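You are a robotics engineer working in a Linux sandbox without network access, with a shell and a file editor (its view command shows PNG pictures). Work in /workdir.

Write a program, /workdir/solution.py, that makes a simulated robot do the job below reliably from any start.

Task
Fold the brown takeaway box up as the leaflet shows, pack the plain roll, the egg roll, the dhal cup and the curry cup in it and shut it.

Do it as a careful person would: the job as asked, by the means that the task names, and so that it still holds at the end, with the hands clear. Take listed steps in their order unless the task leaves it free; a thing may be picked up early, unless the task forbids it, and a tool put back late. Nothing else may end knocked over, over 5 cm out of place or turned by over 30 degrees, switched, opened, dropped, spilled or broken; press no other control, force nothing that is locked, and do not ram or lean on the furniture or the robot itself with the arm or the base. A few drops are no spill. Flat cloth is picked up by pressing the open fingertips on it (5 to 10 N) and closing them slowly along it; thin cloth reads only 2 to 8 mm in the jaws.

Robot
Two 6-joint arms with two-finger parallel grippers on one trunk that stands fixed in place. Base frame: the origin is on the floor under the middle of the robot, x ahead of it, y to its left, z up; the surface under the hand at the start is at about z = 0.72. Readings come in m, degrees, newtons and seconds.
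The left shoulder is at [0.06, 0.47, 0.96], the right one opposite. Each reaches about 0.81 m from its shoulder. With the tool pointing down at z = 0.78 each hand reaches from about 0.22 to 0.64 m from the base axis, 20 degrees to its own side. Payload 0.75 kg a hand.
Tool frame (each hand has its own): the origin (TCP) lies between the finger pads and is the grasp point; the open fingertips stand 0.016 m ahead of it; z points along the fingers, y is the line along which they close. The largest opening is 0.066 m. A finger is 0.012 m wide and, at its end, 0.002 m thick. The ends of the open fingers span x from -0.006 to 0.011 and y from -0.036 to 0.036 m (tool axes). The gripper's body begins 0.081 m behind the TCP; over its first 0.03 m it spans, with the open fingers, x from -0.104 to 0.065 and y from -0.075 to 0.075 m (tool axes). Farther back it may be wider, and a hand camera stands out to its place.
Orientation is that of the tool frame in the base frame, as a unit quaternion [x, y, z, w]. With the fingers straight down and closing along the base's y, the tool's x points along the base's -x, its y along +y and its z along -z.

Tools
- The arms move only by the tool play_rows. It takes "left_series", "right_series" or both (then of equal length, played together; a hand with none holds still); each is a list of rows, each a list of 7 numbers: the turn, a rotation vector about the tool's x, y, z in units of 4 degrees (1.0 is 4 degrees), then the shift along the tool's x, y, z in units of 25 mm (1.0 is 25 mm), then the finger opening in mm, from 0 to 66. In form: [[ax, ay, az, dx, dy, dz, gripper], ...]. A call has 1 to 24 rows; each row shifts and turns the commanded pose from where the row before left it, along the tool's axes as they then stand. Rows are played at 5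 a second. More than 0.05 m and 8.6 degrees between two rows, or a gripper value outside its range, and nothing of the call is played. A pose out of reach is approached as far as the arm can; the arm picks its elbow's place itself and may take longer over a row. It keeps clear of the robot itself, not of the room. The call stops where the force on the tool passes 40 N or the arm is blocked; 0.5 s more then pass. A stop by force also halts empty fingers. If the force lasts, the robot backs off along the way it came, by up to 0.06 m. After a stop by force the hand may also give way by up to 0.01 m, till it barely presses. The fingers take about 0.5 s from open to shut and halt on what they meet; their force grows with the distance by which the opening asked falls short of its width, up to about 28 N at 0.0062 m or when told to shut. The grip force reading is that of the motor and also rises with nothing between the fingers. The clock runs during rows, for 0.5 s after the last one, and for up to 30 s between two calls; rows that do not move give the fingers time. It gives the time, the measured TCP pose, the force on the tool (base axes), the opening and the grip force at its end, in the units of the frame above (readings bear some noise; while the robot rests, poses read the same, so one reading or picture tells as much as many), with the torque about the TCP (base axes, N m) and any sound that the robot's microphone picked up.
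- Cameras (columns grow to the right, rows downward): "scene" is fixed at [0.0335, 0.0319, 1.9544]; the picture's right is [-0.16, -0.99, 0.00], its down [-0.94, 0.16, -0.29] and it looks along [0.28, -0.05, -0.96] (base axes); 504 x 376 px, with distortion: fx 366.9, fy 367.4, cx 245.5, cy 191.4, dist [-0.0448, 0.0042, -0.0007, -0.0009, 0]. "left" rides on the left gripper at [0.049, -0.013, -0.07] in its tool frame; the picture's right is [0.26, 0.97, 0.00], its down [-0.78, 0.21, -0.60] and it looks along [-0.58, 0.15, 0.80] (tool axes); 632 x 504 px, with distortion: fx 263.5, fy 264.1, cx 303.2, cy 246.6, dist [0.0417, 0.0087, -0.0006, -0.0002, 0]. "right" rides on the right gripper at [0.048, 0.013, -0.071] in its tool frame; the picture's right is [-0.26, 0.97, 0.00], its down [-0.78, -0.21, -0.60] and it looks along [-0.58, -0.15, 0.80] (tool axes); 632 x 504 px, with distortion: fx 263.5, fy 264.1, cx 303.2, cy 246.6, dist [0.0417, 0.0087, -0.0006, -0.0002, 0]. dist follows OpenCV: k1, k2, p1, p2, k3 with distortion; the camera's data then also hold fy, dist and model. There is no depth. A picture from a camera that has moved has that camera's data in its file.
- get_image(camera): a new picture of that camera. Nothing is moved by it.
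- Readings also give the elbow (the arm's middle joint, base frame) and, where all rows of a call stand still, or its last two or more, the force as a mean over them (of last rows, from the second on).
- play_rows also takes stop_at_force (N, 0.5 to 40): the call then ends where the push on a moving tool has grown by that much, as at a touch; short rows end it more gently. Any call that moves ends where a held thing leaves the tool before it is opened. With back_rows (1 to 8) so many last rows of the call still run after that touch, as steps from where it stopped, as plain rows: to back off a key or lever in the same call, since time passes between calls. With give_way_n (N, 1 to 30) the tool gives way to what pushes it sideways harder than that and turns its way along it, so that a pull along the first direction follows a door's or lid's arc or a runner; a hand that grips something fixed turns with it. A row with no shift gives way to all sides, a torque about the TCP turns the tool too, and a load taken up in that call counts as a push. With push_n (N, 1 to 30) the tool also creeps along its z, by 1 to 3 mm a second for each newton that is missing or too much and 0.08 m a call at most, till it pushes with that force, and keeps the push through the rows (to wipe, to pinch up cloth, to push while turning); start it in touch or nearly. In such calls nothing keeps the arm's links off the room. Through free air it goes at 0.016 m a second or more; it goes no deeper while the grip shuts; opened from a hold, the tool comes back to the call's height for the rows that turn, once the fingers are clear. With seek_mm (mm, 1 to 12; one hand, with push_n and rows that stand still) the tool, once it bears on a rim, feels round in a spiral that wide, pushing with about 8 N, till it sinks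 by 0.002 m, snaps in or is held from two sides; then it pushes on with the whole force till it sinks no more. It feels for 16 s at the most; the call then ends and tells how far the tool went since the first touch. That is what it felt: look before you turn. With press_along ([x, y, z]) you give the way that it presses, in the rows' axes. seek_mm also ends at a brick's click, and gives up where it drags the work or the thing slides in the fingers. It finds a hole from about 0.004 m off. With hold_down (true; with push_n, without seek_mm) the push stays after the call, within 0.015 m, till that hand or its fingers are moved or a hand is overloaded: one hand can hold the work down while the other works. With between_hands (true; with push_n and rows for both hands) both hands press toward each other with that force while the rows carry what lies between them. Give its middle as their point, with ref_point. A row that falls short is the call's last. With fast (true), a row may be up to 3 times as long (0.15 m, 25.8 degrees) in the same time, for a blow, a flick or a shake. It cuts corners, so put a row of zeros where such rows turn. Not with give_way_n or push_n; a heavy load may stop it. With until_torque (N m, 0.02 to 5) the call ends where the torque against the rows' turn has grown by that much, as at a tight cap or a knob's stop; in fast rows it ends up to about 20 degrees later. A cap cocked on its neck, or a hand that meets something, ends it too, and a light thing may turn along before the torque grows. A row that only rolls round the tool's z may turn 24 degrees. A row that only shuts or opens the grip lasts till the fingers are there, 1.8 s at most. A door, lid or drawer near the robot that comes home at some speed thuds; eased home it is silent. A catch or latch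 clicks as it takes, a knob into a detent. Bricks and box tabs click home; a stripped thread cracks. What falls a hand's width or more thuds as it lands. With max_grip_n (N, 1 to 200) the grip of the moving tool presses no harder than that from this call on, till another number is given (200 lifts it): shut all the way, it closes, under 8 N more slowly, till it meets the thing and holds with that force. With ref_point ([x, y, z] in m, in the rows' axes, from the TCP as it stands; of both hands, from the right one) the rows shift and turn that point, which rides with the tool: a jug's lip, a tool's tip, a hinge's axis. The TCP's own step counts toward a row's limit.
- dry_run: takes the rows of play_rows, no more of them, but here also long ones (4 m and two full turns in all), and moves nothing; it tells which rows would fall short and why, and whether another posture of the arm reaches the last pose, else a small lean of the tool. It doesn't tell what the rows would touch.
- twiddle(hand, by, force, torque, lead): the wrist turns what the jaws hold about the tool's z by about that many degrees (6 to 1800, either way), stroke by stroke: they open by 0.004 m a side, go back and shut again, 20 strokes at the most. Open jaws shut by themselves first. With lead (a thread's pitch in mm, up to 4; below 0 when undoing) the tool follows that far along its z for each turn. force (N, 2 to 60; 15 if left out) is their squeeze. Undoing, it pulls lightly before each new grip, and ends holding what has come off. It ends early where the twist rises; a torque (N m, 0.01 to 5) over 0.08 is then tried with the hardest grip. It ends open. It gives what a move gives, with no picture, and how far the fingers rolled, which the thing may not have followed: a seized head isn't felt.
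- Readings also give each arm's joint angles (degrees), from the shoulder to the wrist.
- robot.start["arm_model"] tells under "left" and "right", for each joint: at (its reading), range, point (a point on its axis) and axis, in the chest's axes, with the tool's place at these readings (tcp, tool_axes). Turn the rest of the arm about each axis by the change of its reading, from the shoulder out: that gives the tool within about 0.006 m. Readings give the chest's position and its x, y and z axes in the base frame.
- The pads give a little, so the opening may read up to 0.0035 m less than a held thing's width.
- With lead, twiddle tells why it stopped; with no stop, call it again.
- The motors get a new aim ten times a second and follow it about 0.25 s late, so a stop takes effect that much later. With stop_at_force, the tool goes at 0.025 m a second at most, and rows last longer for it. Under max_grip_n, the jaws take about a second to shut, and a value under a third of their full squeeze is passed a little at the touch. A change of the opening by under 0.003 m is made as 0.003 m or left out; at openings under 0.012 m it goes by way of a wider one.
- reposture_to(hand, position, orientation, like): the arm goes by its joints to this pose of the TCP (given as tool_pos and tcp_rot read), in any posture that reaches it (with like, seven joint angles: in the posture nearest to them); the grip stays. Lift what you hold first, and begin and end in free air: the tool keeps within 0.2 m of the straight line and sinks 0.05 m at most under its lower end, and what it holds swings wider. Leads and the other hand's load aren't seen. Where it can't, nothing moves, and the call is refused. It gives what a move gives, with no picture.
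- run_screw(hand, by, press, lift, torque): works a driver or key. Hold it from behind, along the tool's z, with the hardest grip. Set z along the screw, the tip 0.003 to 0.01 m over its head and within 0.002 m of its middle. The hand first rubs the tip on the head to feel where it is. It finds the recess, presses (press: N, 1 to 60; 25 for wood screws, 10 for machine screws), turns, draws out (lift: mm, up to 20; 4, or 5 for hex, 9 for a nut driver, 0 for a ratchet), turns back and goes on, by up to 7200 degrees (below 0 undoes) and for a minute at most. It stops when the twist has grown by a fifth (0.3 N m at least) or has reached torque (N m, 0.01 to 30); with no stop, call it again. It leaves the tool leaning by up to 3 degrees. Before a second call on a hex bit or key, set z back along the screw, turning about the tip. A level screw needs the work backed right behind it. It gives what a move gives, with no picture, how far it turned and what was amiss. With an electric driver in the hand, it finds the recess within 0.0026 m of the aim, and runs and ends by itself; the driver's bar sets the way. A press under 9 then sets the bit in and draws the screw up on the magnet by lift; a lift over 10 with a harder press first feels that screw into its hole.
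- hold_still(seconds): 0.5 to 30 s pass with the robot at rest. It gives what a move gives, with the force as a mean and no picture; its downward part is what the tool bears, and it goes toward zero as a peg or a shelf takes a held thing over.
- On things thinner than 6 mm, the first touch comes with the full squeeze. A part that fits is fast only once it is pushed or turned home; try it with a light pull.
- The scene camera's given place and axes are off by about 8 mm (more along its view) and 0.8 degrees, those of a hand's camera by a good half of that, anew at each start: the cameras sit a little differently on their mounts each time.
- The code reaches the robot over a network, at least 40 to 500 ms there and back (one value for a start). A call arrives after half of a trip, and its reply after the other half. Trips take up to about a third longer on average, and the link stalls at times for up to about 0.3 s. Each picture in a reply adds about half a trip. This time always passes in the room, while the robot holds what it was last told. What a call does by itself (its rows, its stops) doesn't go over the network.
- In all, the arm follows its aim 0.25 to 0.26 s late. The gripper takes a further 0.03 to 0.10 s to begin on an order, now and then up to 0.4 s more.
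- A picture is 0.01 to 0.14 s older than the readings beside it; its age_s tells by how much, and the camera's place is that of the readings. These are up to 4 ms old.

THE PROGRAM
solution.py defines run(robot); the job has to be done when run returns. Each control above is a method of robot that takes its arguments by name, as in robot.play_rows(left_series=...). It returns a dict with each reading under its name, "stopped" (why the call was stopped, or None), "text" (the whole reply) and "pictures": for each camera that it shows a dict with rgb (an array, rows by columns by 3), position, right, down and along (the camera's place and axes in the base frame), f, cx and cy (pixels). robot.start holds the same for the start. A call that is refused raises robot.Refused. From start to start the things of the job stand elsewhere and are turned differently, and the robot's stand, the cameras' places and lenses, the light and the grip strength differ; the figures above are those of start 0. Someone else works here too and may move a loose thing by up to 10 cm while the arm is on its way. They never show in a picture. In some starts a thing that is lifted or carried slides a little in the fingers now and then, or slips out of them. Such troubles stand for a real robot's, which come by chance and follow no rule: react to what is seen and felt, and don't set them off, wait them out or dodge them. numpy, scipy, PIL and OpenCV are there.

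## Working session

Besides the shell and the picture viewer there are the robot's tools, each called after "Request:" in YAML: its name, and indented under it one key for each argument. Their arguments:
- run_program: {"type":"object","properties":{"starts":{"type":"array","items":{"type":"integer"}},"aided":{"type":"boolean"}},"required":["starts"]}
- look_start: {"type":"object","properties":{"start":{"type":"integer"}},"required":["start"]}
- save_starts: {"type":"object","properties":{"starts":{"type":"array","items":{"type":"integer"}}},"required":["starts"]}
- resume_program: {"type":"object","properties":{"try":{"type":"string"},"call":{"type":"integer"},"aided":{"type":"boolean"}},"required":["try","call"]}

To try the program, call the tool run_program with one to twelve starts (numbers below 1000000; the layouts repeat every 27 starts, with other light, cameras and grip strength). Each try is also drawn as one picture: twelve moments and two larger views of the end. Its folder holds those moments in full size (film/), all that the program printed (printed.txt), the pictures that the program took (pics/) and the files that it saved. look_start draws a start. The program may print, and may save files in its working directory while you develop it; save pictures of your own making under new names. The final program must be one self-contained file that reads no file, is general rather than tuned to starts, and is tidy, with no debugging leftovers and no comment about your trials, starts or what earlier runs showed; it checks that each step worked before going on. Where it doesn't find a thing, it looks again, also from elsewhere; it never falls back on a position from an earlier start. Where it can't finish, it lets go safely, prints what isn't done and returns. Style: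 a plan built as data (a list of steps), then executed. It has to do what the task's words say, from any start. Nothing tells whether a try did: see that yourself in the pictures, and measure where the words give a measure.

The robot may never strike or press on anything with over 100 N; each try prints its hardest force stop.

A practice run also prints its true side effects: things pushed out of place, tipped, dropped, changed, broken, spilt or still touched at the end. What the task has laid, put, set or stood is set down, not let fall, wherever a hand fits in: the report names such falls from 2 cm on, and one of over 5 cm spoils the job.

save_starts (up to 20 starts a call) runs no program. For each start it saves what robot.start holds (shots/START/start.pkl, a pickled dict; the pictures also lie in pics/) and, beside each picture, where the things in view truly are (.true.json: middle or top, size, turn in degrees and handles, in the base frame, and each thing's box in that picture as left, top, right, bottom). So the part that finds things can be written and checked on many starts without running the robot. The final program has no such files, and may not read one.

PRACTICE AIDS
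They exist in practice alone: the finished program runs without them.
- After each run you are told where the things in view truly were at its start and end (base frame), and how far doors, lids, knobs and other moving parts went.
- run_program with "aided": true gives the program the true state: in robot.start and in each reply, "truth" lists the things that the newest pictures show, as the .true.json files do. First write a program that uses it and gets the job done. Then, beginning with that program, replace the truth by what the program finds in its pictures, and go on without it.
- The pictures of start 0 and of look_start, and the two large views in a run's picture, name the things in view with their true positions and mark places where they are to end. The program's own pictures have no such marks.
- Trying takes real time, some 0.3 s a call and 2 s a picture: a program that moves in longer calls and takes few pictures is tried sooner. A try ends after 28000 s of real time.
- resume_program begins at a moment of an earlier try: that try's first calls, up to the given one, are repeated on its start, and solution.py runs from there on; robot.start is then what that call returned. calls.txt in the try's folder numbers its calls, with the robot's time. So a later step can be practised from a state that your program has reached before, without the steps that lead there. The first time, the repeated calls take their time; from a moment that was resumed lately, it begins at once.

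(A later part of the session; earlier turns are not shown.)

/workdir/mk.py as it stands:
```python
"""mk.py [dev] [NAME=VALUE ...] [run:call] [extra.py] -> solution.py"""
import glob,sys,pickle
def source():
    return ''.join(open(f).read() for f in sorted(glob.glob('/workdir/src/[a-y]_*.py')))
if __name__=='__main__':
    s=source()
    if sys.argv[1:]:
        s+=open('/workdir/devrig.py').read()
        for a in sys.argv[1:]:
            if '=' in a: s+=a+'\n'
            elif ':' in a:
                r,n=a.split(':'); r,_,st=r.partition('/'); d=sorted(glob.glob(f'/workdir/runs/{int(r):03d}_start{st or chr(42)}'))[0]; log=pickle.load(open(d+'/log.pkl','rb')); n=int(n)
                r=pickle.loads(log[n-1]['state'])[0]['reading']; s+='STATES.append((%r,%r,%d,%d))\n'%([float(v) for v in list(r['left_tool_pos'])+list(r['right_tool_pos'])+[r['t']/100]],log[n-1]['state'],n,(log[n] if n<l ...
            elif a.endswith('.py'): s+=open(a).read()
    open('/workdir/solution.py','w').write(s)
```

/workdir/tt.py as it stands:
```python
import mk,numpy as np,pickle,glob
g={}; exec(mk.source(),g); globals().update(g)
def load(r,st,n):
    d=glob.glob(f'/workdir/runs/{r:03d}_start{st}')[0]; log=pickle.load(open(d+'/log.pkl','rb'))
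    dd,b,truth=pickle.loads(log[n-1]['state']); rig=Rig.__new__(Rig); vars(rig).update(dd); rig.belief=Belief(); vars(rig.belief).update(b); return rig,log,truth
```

```bash
cd /workdir && cat ov.py | head -40; python3 ov.py 2 1 092/75:543 092/75:548 092/75:626 092/75:621
```

```text
"""ov.py cols scale run/start:call[:fit][t] ... : refit logged looks and draw the outline (green matched, red not); t = with true angles"""
import sys,copy
from tt import *
import tt
def refit(spec):
    a=spec.rstrip('t').split(':'); r,st=map(int,a[0].split('/')); n=int(a[1]); k=int(a[2]) if len(a)>2 else 0
    rig,log,tr=load(r,st,n); e=log[n-1]; before,moved,reach=e['fits'][k]; w=Belief(); vars(w).update(copy.deepcopy(before)); p=Picture(e['pic']); c=e['cam']
    if c!='scene': p.hide(finger_mask(p,w.mounts[c],rig.width(c)))
    true={k:tr.get('brown takeaway box '+k,{}).get('now',np.nan) for k in CREASES}
    if spec.endswith('t'):
        for k,v in true.items():
            if v==v: w.expect(k,v,2)
        moved={}
    for k in moved:
        if 'side' in k and len(moved)>1: w.expect(k,w.angles()[k],7)
    got=[]; f=Sight.fit
    def fit(s,*a):
        m=f(s,*a)
        if a[0][-1]==3: got.append((m,s))
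        return m
    Sight.fit=fit; w.see_box(c,p,e['q'],reach,0); Sight.fit=f
    m,s=max(got,key=lambda x:x[0]); return p,s,m,true,c
if __name__=='__main__':
    cols,sc=int(sys.argv[1]),float(sys.argv[2]); ims=[]
    for spec in sys.argv[3:]:
        p,s,m,true,c=refit(spec); o=s.outline(s.x,EDGE_PANEL>=0); im=cv2.resize(np.clip(p.rgb,0,255).astype(np.uint8)[:,:,::-1],None,fx=sc,fy=sc,interpolation=cv2.INTER_CUBIC)
        ev=o.evidence(np.arange(-2,2.1,.5)).max(axis=1)
        for at,v,fl in zip(o.at,ev,o.fluted): cv2.circle(im,tuple(((at+.5)*sc).astype(int)),2,((255,255,0) if fl else (0,255,0)) if v>.4 else ((255,0,255) if fl else (0,0,255)),-1)
        if c!='scene': im=cv2.rotate(im,cv2.ROTATE_180)
        A=s.belief.angles(s.x); print(spec,'m%.2f'%m,len(ev),*['%s=%.0f(%.0f)'%(k,A[k],v) for k,v in true.items() if abs(A[k]-v)>3]); cv2.putText(im,spec,(3,14),0,.5,(0,255,255),1); ims.append(im)
    h=max(i.shape[0] for i in ims); w=max(i.shape[1] for i in ims); M=np.zeros((-(-len(ims)//cols)*h,cols*w,3),np.uint8)
    for k,i in enumerate(ims): M[k//cols*h:k//cols*h+i.shape[0],k%cols*w:k%cols*w+i.shape[1]]=i
    cv2.imwrite('/workdir/v/a.png',M)Traceback (most recent call last):
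  File "/workdir/ov.py", line 26, in <module>
    p,s,m,true,c=refit(spec); o=s.outline(s.x,EDGE_PANEL>=0); im=cv2.resize(np.clip(p.rgb,0,255).astype(np.uint8)[:,:,::-1],None,fx=sc,fy=sc,interpolation=cv2.INTER_CUBIC)
                 ~~~~~^^^^^^
  File "/workdir/ov.py", line 7, in refit
    rig,log,tr=load(r,st,n); e=log[n-1]; before,moved,reach=e['fits'][k]; w=Belief(); vars(w).update(copy.deepcopy(before)); p=Picture(e['pic']); c=e['cam']
                                                            ~~~~~~~~~^^^
IndexError: list index out of range
```

View /workdir/v/a.png

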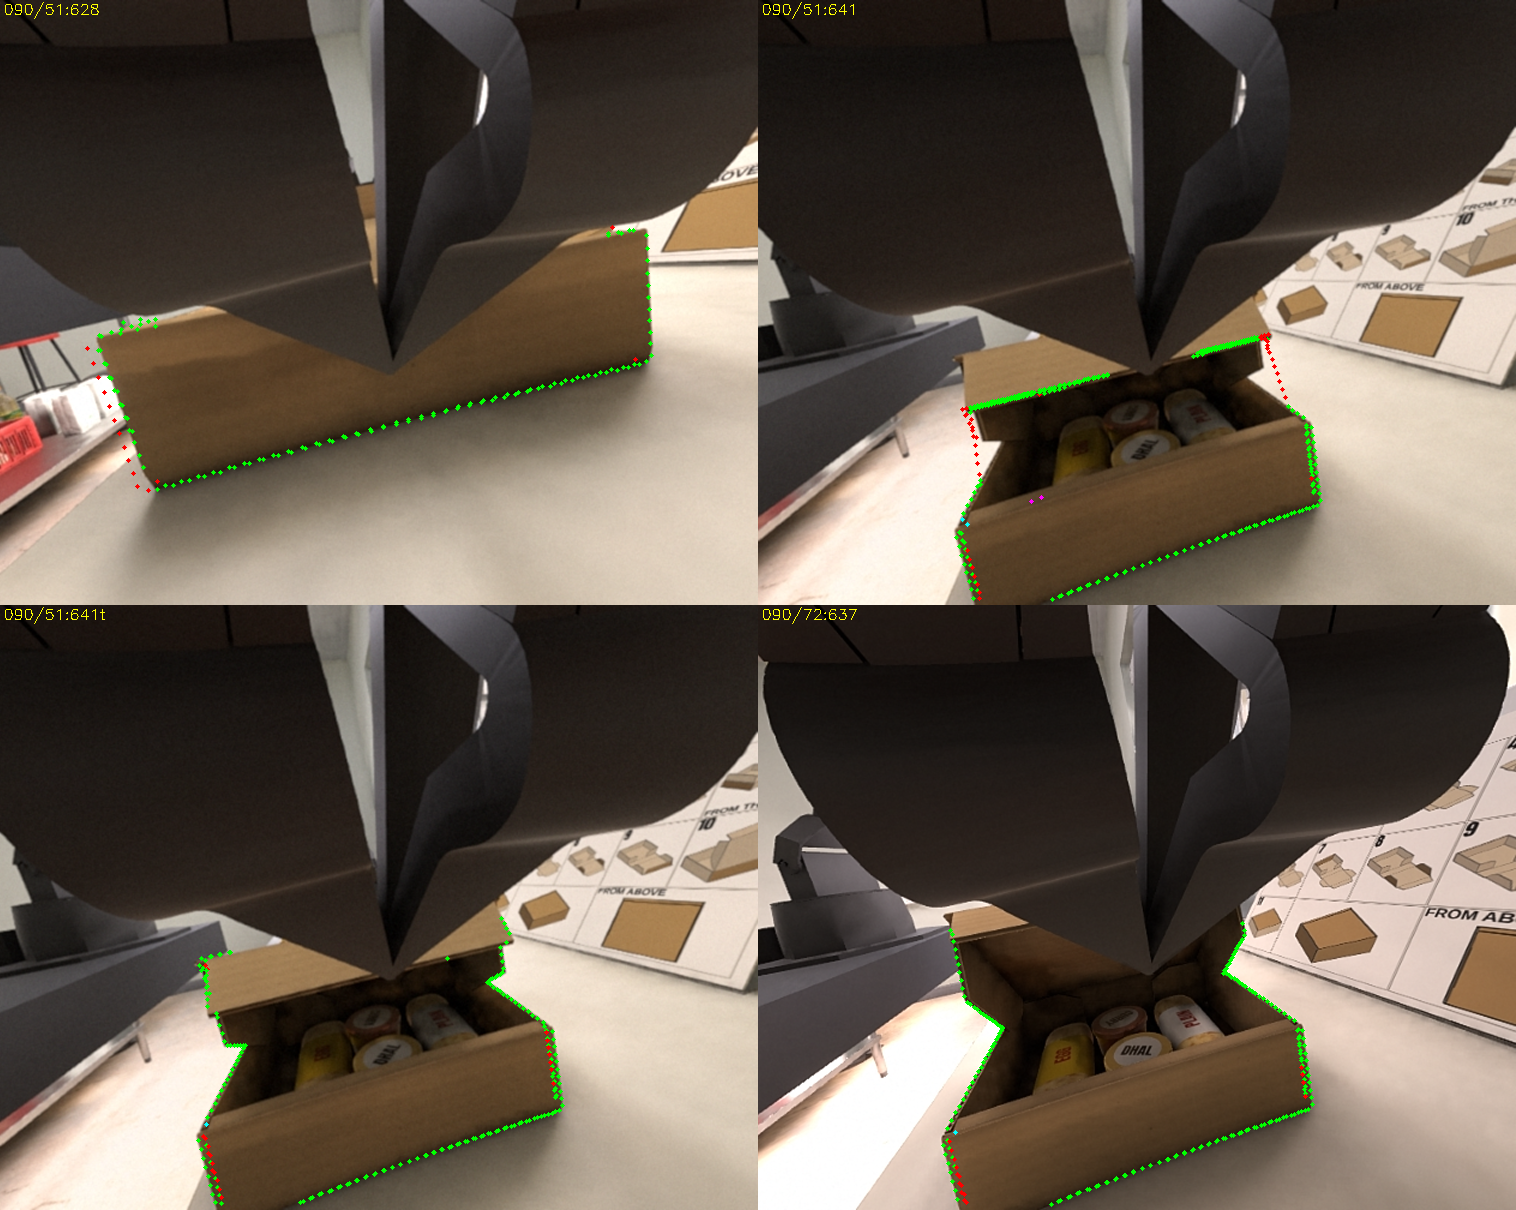

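```bash
cd /workdir && cat pics.py; cat tt.py; cat fb5.py; cat fb6.py; cat fb4.py
```

```text
"""pics.py run_dir cols scale n1 n2 ... : montage of logged pictures (rotated upright), optional crop via CROP env"""
import sys,os,glob,pickle,cv2,numpy as np
d=sys.argv[1]
if d=='last': d=max(glob.glob('/workdir/runs/*'),key=os.path.getmtime)
elif not os.path.exists(d): r,_,s=d.partition('/'); d=sorted(glob.glob(f'/workdir/runs/{int(r):03d}_start{s or chr(42)}'))[0]
log=pickle.load(open(d+'/log.pkl','rb')); cols=int(sys.argv[2]); sc=float(sys.argv[3])
ns=[int(a) for a in sys.argv[4:]] or [k+1 for k,e in enumerate(log) if e['kind']=='pic']
ims=[]
for n in ns:
    e=log[n-1]; im=e['pic']['rgb'][:,:,::-1]
    if 'CROP' in os.environ: x0,y0,x1,y1=map(int,os.environ['CROP'].split(',')); im=im[y0:y1,x0:x1]
    if e['cam']!='scene': im=cv2.rotate(im,cv2.ROTATE_180)
    im=cv2.resize(np.ascontiguousarray(im),None,fx=sc,fy=sc,interpolation=cv2.INTER_CUBIC if sc>1 else cv2.INTER_AREA)
    cv2.putText(im,f"{n} {e['cam'][0]} {e['tag']}",(3,14),0,0.5,(0,255,255),1); ims.append(im)
h=max(i.shape[0] for i in ims); w=max(i.shape[1] for i in ims); M=np.zeros((-(-len(ims)//cols)*h,cols*w,3),np.uint8)
for k,i in enumerate(ims): M[k//cols*h:k//cols*h+i.shape[0],k%cols*w:k%cols*w+i.shape[1]]=i
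cv2.imwrite('/workdir/v/a.png',M)
import mk,numpy as np,pickle,glob
g={}; exec(mk.source(),g); globals().update(g)
def load(r,st,n):
    d=glob.glob(f'/workdir/runs/{r:03d}_start{st}')[0]; log=pickle.load(open(d+'/log.pkl','rb'))
    dd,b,truth=pickle.loads(log[n-1]['state']); rig=Rig.__new__(Rig); vars(rig).update(dd); rig.belief=Belief(); vars(rig.belief).update(b); return rig,log,truth
"""fb5.py part parts : wide search over /tmp/wide.pkl; true local misfit and best false one"""
import sys,os
os.environ['OMP_NUM_THREADS']='1'
from tt import *
cv2.setNumThreads(1)
def pic(o):
    p=Picture(o['pic']); p.tints=list(o['tints']); p.hide(finger_mask(p,o['mount'],o['width'])); return p
def visible(o,p,name):
    t=o['truth'][name]; T=on_table(*t['centre'][:2],t['yaw']+(0 if t['size'][1]>=t['size'][0] else 90),TABLE)
    pts=np.vstack([m[0] for m in food_marks(name,WHITE)[:-1]]); px=p.project(apply(inverse(o['eye'])@T,pts))
    return (p.inside(px)&(sample(p.hidden,px[None])[0]<.01)).mean()
if __name__=='__main__':
    part,parts=map(int,sys.argv[1:3]); rows=[]
    for o in pickle.load(open('/tmp/wide.pkl','rb'))[part::parts]:
        p=pic(o)
        for name in FOOD:
            if name not in o['truth']: continue
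            t=o['truth'][name]; T,m=find_food(p,o['eye'],name,(0.45,0.1),0.32,o['box'])
            err=np.linalg.norm(T[:2,3]-t['centre'][:2]); ok=err<.028
            Tt,mt=(T,m) if ok else find_food(p,o['eye'],name,t['centre'][:2],0.015,o['box'])
            rows.append((o['id'],o['cam'],name,ok,m,mt,visible(o,p,name),T,name in o['names']))
    pickle.dump(rows,open(f'/tmp/fb5_{part}.pkl','wb'))
import pickle,numpy as np
R=sum([pickle.load(open(f'/tmp/fb5_{k}.pkl','rb')) for k in (0,1)],[])
for name in ('plain roll','egg roll','dhal cup','curry cup'):
    r=[x for x in R if x[2]==name]
    t=np.array([x[5] for x in r if x[6]>.9]); f=np.array([x[4] for x in r if not x[3]])
    print(name,'true',len(t),np.round(np.percentile(t,(10,50,75,90,97)),2),'false',len(f),np.round(np.percentile(f,(0,5,10,25,50)),2))
    print('  false<.33:',*['%s%s %.2f(true %.2f v%.1f) at %d,%d;'%(x[0],x[1][0],x[4],x[5],x[6],*x[7][:2,3]*1000) for x in r if not x[3] and x[4]<.33])
    print('  true>.27:',*['%s%s %.2f;'%(x[0],x[1][0],x[5]) for x in r if x[6]>.9 and x[5]>.27])
"""fb4.py runs : dumps the wide food pictures with truth to /tmp/wide.pkl"""
import sys,re,os
from tt import *
out=[]
for d in [d for r in sys.argv[1:] for d in sorted(glob.glob(f'runs/{int(r):03d}_*'))]:
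    try: log=pickle.load(open(d+'/log.pkl','rb'))
    except Exception: continue
    txt=open(d+'/out.txt').read(); last=None; cnt=0
    for n in sorted({int(m) for m in re.findall(r'#(\d+) FOOD',txt)}):
        e=log[n-1]
        if e['kind']!='pic' or e['cam']=='scene': continue
        dd,b,tr=pickle.loads(e['state']); w=Belief(); vars(w).update(b); c=e['cam']
        wide='seek' in e['tag']
        if wide and d.endswith('081_start63') and n>582: continue
        out.append(dict(id=f"{int(d[5:8])}/{d.split('start')[1]}:{n}",cam=c,pic=e['pic'],mount=w.mounts[c],width=dd['reading'][c+'_width'],eye=w.eye(c,None,e['q']),box=w.box(),wide=wide,tints=dd.get('tints',{}).get(c,[]),
            names=re.findall(rf'#{n} FOOD (\w+ \w+)',txt),truth={k:tr[k] for k in tr if k in FOOD or 'leaflet' in k or 'sheet' in k},tag=e['tag']))
    del log
print(len(out),sum(o['wide'] for o in out)); print(list(tr))
pickle.dump([o for o in out if o['wide']],open('/tmp/wide.pkl','wb')); pickle.dump([o for o in out if not o['wide']],open('/tmp/near.pkl','wb'))
```

```bash
cd /workdir && python3 pics.py 92/75 2 1.2 543 548 626 621; grep -n "FOOD dhal" runs/092_start75/out.txt | head -8
```

```text
26:#26 FOOD dhal cup m0.51 at 614,9,0 err 333,-35,-0
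30:#29 FOOD dhal cup m0.36 at 493,128,0 err 212,84,-0
32:#31 FOOD dhal cup m0.38 at 280,46,0 err -1,2,-0
34:#33 FOOD dhal cup m0.50 at 613,37,0 err 332,-7,-0
36:#35 FOOD dhal cup m0.36 at 500,134,0 err 219,90,-0
38:#37 FOOD dhal cup m0.55 at 362,98,0 err 81,54,-0
41:#40 FOOD dhal cup m0.35 at 487,104,0 err 206,60,-0
43:#42 FOOD dhal cup m0.51 at 612,8,0 err 331,-36,-0
```

View /workdir/v/a.png

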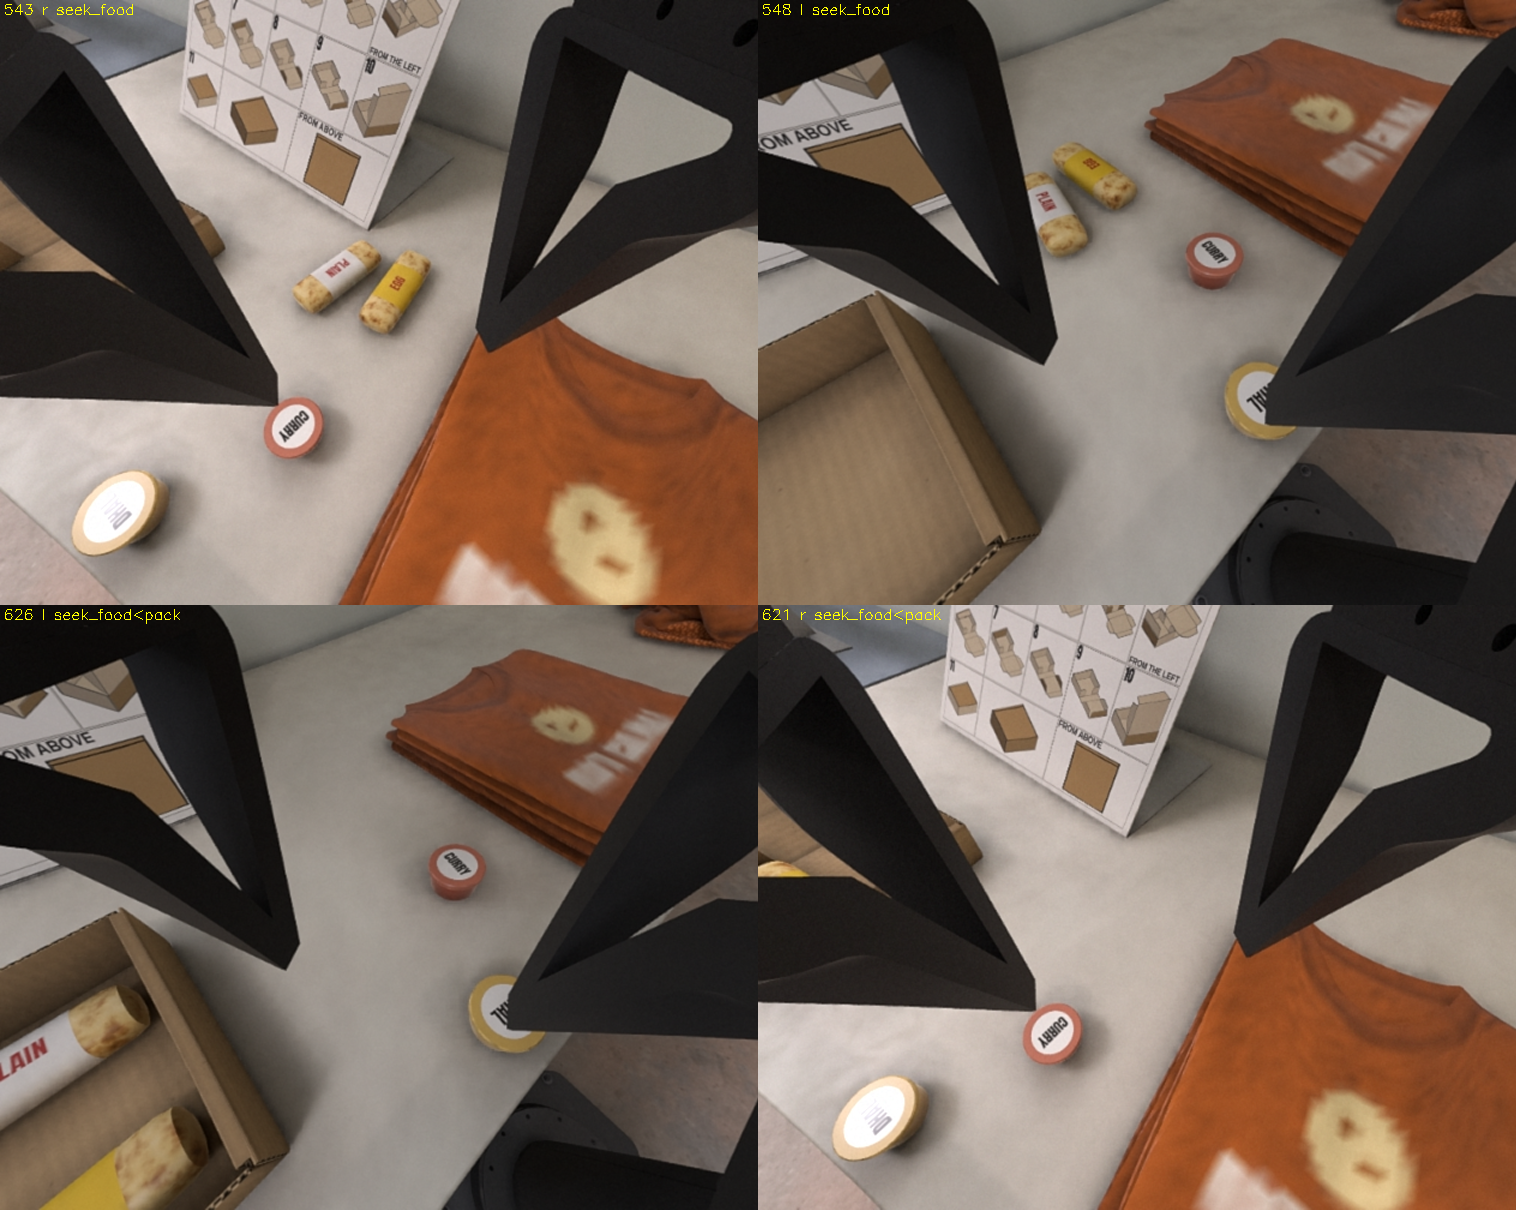

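```bash
cd /workdir && cat src/f_rig.py
```

```text
# ---------------------------------------------------------------- moving and looking

FRICTION = np.radians([0.35, 0.75, 0.43, 0.18, 0.18, 0.34])  # how far each joint trails its command
STIFFNESS = np.array([90.0, 300.0, 220.0, 30.0, 75.0, 15.0])  # N m per radian
OPEN, BENT_ELBOW = 0.066, np.radians(30)


class Trouble(Exception):
    """A step did not go as it should."""


class Stopped(Trouble):
    """The robot ended a move by itself."""


def line(A, B, step=0.03, degrees=7.0):
    """Frames from A (left out) to B."""
    six = gap(A, B)
    count = int(max(np.linalg.norm(six[:3]) / step, np.degrees(np.linalg.norm(six[3:])) / degrees)) + 1
    return [A @ nudge(six * (k + 1) / count) for k in range(count)]


def row(six, opening):
    """A step and an opening in the units of play_rows."""
    return np.r_[np.degrees(six[3:]) / 4, six[:3] / 0.025, np.clip(opening, 0, OPEN) * 1000].tolist()


def stopped_row(why):
    """The row in which a call was stopped."""
    found = re.search(r"row (\d+)", why)
    return int(found.group(1)) if found else 24


def tip_at(R, point, local=TIP):
    """The tool's frame with these axes that puts a point of the tool on the given one."""
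    return frame(R, np.asarray(point, float) - R @ local)


def raised(T, height):
    return frame(p=UP * height) @ T


def pointing(way, elevation):
    """Tool axes that point along a level way and this steeply down, with the camera underneath."""
    return tool_axes(way * np.cos(np.radians(elevation)) - UP * np.sin(np.radians(elevation)), np.cross(UP, way))


class Rig:
    """The robot, moved by where its tools truly are to be."""

    def __init__(self, robot):
        self.robot, self.reading, self.belief = robot, robot.start, Belief()
        self.opening = {hand: robot.start[hand + "_width"] for hand in HANDS}
        self.aim, self.sent, self.heading, self.sag = {}, {}, {}, {}
        self.food, self.edge, self.clicks, self.tints = {}, 0.0, 0, {}
        for hand in HANDS:
            self.take_stock(hand)

    def take_stock(self, hand):
        """Goes on from where an arm stands, after the start or a stop."""
        self.aim[hand], self.sent[hand] = self.joints(hand), links(hand, self.joints(hand))[0]
        self.heading[hand], self.sag[hand] = np.zeros(6), np.radians([0, 0.4, -0.3, 0, 0, 0])

    def joints(self, hand):
        return joints_of(self.reading, hand)

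    def width(self, hand):
        return self.reading[hand + "_width"]

    def force(self, hand):
        return np.array(self.reading[hand + "_force"])

    def tool(self, hand):
        return self.belief.tool(hand, self.joints(hand))

    def aimed(self, hand):
        return self.belief.tool(hand, self.aim[hand])

    def solve(self, hand, poses, near=None):
        """Joint readings along these true poses, or None where one is out of reach."""
        offset = self.belief.x[OFFSETS[hand]]
        path = [self.aim[hand] if near is None else near]
        for T in poses:
            q = solve_joints(hand, T, path[-1] + offset)
            if q is None or joint_room(q - offset) < 1.5:
                return None
            path.append(q - offset)
        return path[1:]

    def course(self, hand, poses, opening=None, force=(0, 0, 0), at=TIP):
        """Stations through true poses, bearing on the point `at` of the tool with the force."""
        path = self.solve(hand, poses)
        if path is None:
            raise Trouble(f"the {hand} hand does not reach there")
        forces = np.broadcast_to(force, (len(poses), 3))
        wrenches = [np.r_[F, np.cross(T[:3, :3] @ at, F)] for T, F in zip(poses, forces)]
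        return self.stations(hand, path, opening, wrenches)

    def stations(self, hand, path, opening=None, wrenches=None):
        """For each set of joint angles: these, the way the joints move, the pose to command and the opening."""
        openings = np.broadcast_to(self.opening[hand] if opening is None else opening, len(path))
        stations, last, heading = [], self.aim[hand], self.heading[hand]
        for k, q in enumerate(path):
            heading, last = np.clip(heading + (q - last) / np.radians(0.1), -1, 1), q
            give = 0 if wrenches is None else jacobian(hand, q).T @ wrenches[k] / STIFFNESS
            stations.append((q, heading, links(hand, q - self.sag[hand] + FRICTION * heading + give)[0], openings[k]))
        return stations

    def drive(self, courses, carrying=False, **options):
        """Plays equally long lists of stations, one list for each hand that moves."""
        done, total, slips = 0, len(next(iter(courses.values()))), 0
        while done < total:
            rows, owners, sent = {hand: [] for hand in courses}, [], dict(self.sent)
            for k in range(done, total):
                count = max(len(line(sent[hand], course[k][2], 0.048, 8.4)) for hand, course in courses.items())
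                if owners and len(owners) + count > 24:
                    break
                for hand, course in courses.items():
                    start, whole = sent[hand], gap(sent[hand], course[k][2])
                    for T in (start @ nudge(whole * (n + 1) / count) for n in range(count)):
                        six, sent[hand] = gap(sent[hand], T), T
                        rows[hand].append(row(six, course[k][3]))
                owners += [k] * count
            self.reading = self.robot.play_rows(**{hand + "_series": rows[hand] for hand in courses}, **options)
            self.clicks += self.reading["text"].count("click")
            why = self.reading["stopped"] or "".join(re.findall(r"out of reach.*", self.reading["text"]))
            if why:
                done, slips = owners[min(stopped_row(why), len(owners)) - 1], slips + 1
                for hand, course in courses.items():
                    self.take_stock(hand)
                    self.opening[hand] = course[done][3]
                if carrying or slips > 4 or "left the tool" not in why:
                    raise Stopped(f"a move was stopped: {why}")
            else:
                done = owners[-1] + 1
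                for hand, course in courses.items():
                    self.aim[hand], self.heading[hand], self.sent[hand], self.opening[hand] = course[done - 1]

    def play(self, hand, poses, opening=None, force=(0, 0, 0), at=TIP, **options):
        self.drive({hand: self.course(hand, poses, opening, force, at)}, **options)

    def follow(self, hand, path, opening=None, **options):
        self.drive({hand: self.stations(hand, path, opening)}, **options)

    def miss(self, hand):
        """How far the fingertips stand off their aim."""
        return apply(self.tool(hand), TIP) - apply(self.aimed(hand), TIP)

    def trim(self, hand):
        """Learns from a move through free air how far the joints come to rest off their aim."""
        error = self.joints(hand) - self.aim[hand]
        error = error * 0.75 / max(1, np.abs(error).max() / 0.06, np.linalg.norm(self.miss(hand)) / 0.014)
        self.aim[hand], self.sag[hand] = self.aim[hand] + error, self.sag[hand] + error

    def insist(self, hand, again, way, allowed):
        """Presses harder till the fingertips are that little short of their aim along a way. Tells whether they are."""
        for _ in range(3):
            if -self.miss(hand) @ way < allowed or np.linalg.norm(self.force(hand)) > 25:
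                break
            self.trim(hand)
            again()
        return -self.miss(hand) @ way < 2 * allowed

    def go(self, hand, T, opening=None, step=0.03, degrees=7.0, **options):
        self.play(hand, line(self.aimed(hand), T, step, degrees), opening, **options)

    def grip(self, hand, opening, rows=3, **options):
        self.follow(hand, [self.aim[hand]] * rows, opening, **options)

    def wait(self, seconds):
        self.reading = self.robot.hold_still(seconds=seconds)

    def posture(self, hand, poses):
        """The joints at the first of these poses from which all are reached with most room, and that room."""
        best, poses = (None, -1.0), poses[:1] + [T for A, B in zip(poses, poses[1:]) for T in line(A, B, 0.06, 12.0)]
        for roll in (-2.0, 2.0):
            path = self.solve(hand, poses, np.array([0, 0, np.pi / 2, 0, np.pi / 2, roll]))
            if path is not None and np.abs(np.diff(path, axis=0)).max(initial=0) < 0.8:
                best = max(best, (path[0], min(map(joint_room, path))), key=lambda option: option[1])
        return best

    def choose(self, hand, options, poses):
        """The first of the options whose poses leave the joints good room, else the roomiest."""
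        best = (None, 0.0)
        for option in options:
            room = self.posture(hand, poses(option))[1]
            if room > 10:
                return option
            best = max(best, (option, room), key=lambda pair: pair[1])
        if best[0] is None:
            raise Trouble(f"the {hand} hand does not reach there")
        return best[0]

    def travel(self, hand, T, opening=None, clear=0.13, **options):
        """Goes up, over and down to a pose; the fingertips pass this high over the table."""
        def above(T, share=1.0):
            return raised(T, share * max(0.0, TABLE + clear - apply(T, TIP)[2]))

        def lifted(q):
            """The way up from these joint angles, as far as it is needed and does not stretch the arm."""
            T = self.belief.tool(hand, q)
            for share in (1, 0.8, 0.6, 0.4, 0.2):
                path = self.solve(hand, line(T, above(T, share)), q)
                if path and path[-1][2] > min(q[2], BENT_ELBOW) - 0.01:
                    return path
            return [q]

        q, _ = self.posture(hand, [above(T), T])
        if q is None:
            raise Trouble(f"the {hand} hand does not reach there")
        up = lifted(self.aim[hand])
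        count = int(np.abs(q - up[-1]).max() / np.radians(6.5)) + 1
        over = [lifted(p)[-1] for p in np.linspace(up[-1], q, count + 1)[1:]]
        path = up + over + self.solve(hand, line(above(T), T), q)
        openings = np.full(len(path), self.opening[hand] if opening is None else opening)
        openings[:len(up)] = self.opening[hand]
        self.follow(hand, path, openings, **options)
        self.trim(hand)
        self.belief.loosen(hand)

    def park(self, hand):
        """Takes a hand to its own side, out of the scene camera's way."""
        place = tip_at(pointing(X_AXIS, 90), (0.33, np.sign(SHOULDERS[hand][1]) * 0.58, TABLE + 0.26))
        if np.linalg.norm(gap(self.aimed(hand), place)[:3]) > 0.06:
            self.travel(hand, place, OPEN, 0.24)

    def view(self, hand, target, options):
        """Turns a hand's camera on a point; an option is a level way to look, the tool's elevation and a distance."""
        def pose(option):
            way, elevation, distance = option
            sighted = self.belief.mounts[hand][:3, 3] + distance * unit([-0.36, 0, 0.93])
            return tip_at(pointing(unit(way), elevation), target, sighted)

        self.travel(hand, pose(self.choose(hand, options, lambda option: [pose(option)])), OPEN, 0.16)

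    def picture(self, camera):
        picture = Picture(self.robot.get_image(camera=camera)["pictures"][camera])
        picture.joints = None if camera == "scene" else self.joints(camera)
        picture.tints = self.tints.setdefault(camera, [])
        if camera in self.belief.mounts:
            picture.hide(finger_mask(picture, self.belief.mounts[camera], self.width(camera)))
        return picture

    def eye(self, camera, picture):
        return self.belief.eye(camera, picture, picture.joints)

    def glance(self, camera, moved=None, picture=None, reaches=(0.0,), least=GOOD_MATCH):
        """Fits the box to a picture and tells whether it fits; `moved` gives where worked creases should rest."""
        for name, angle in (moved or {}).items():
            doubt = 20 if abs(angle - self.belief.angles()[name]) > 6 else 7
            self.belief.expect(name, angle, max(self.belief.doubt(name), doubt))
        picture = picture or self.picture(camera)
        return any(self.belief.see_box(camera, picture, picture.joints, reach, least) for reach in reaches)

    def look(self, camera, moved=None, picture=None, reach=0.0):
        if not self.glance(camera, moved, picture, (reach, 0.04), FAIR_MATCH):
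            raise Trouble("the box does not show as it should")

    def review(self, moved=None, camera="left"):
        """Looks at the box after handling it; from higher up if it does not show well from where the hand is."""
        if self.opening[camera] < 0.055:
            self.grip(camera, OPEN)
        self.belief.unsettle()
        near = self.picture(camera)
        fits = self.glance(camera, moved, near, least=SURE_MATCH)
        if not fits or any(self.belief.doubt(name) > 4 for name in moved or ()):
            self.belief.unsettle(0.02, 8)
            self.overlook(camera)
            self.look(camera, reach=0.08)
            self.glance(camera, picture=near)

    def overlook(self, hand):
        middle = self.belief.box()[:3, 3]
        way = (middle - SHOULDERS[hand]) * (1, 1, 0)
        self.view(hand, middle, [(way, elevation, 0.33) for elevation in (95, 85, 75, 65, 55, 45)])
```

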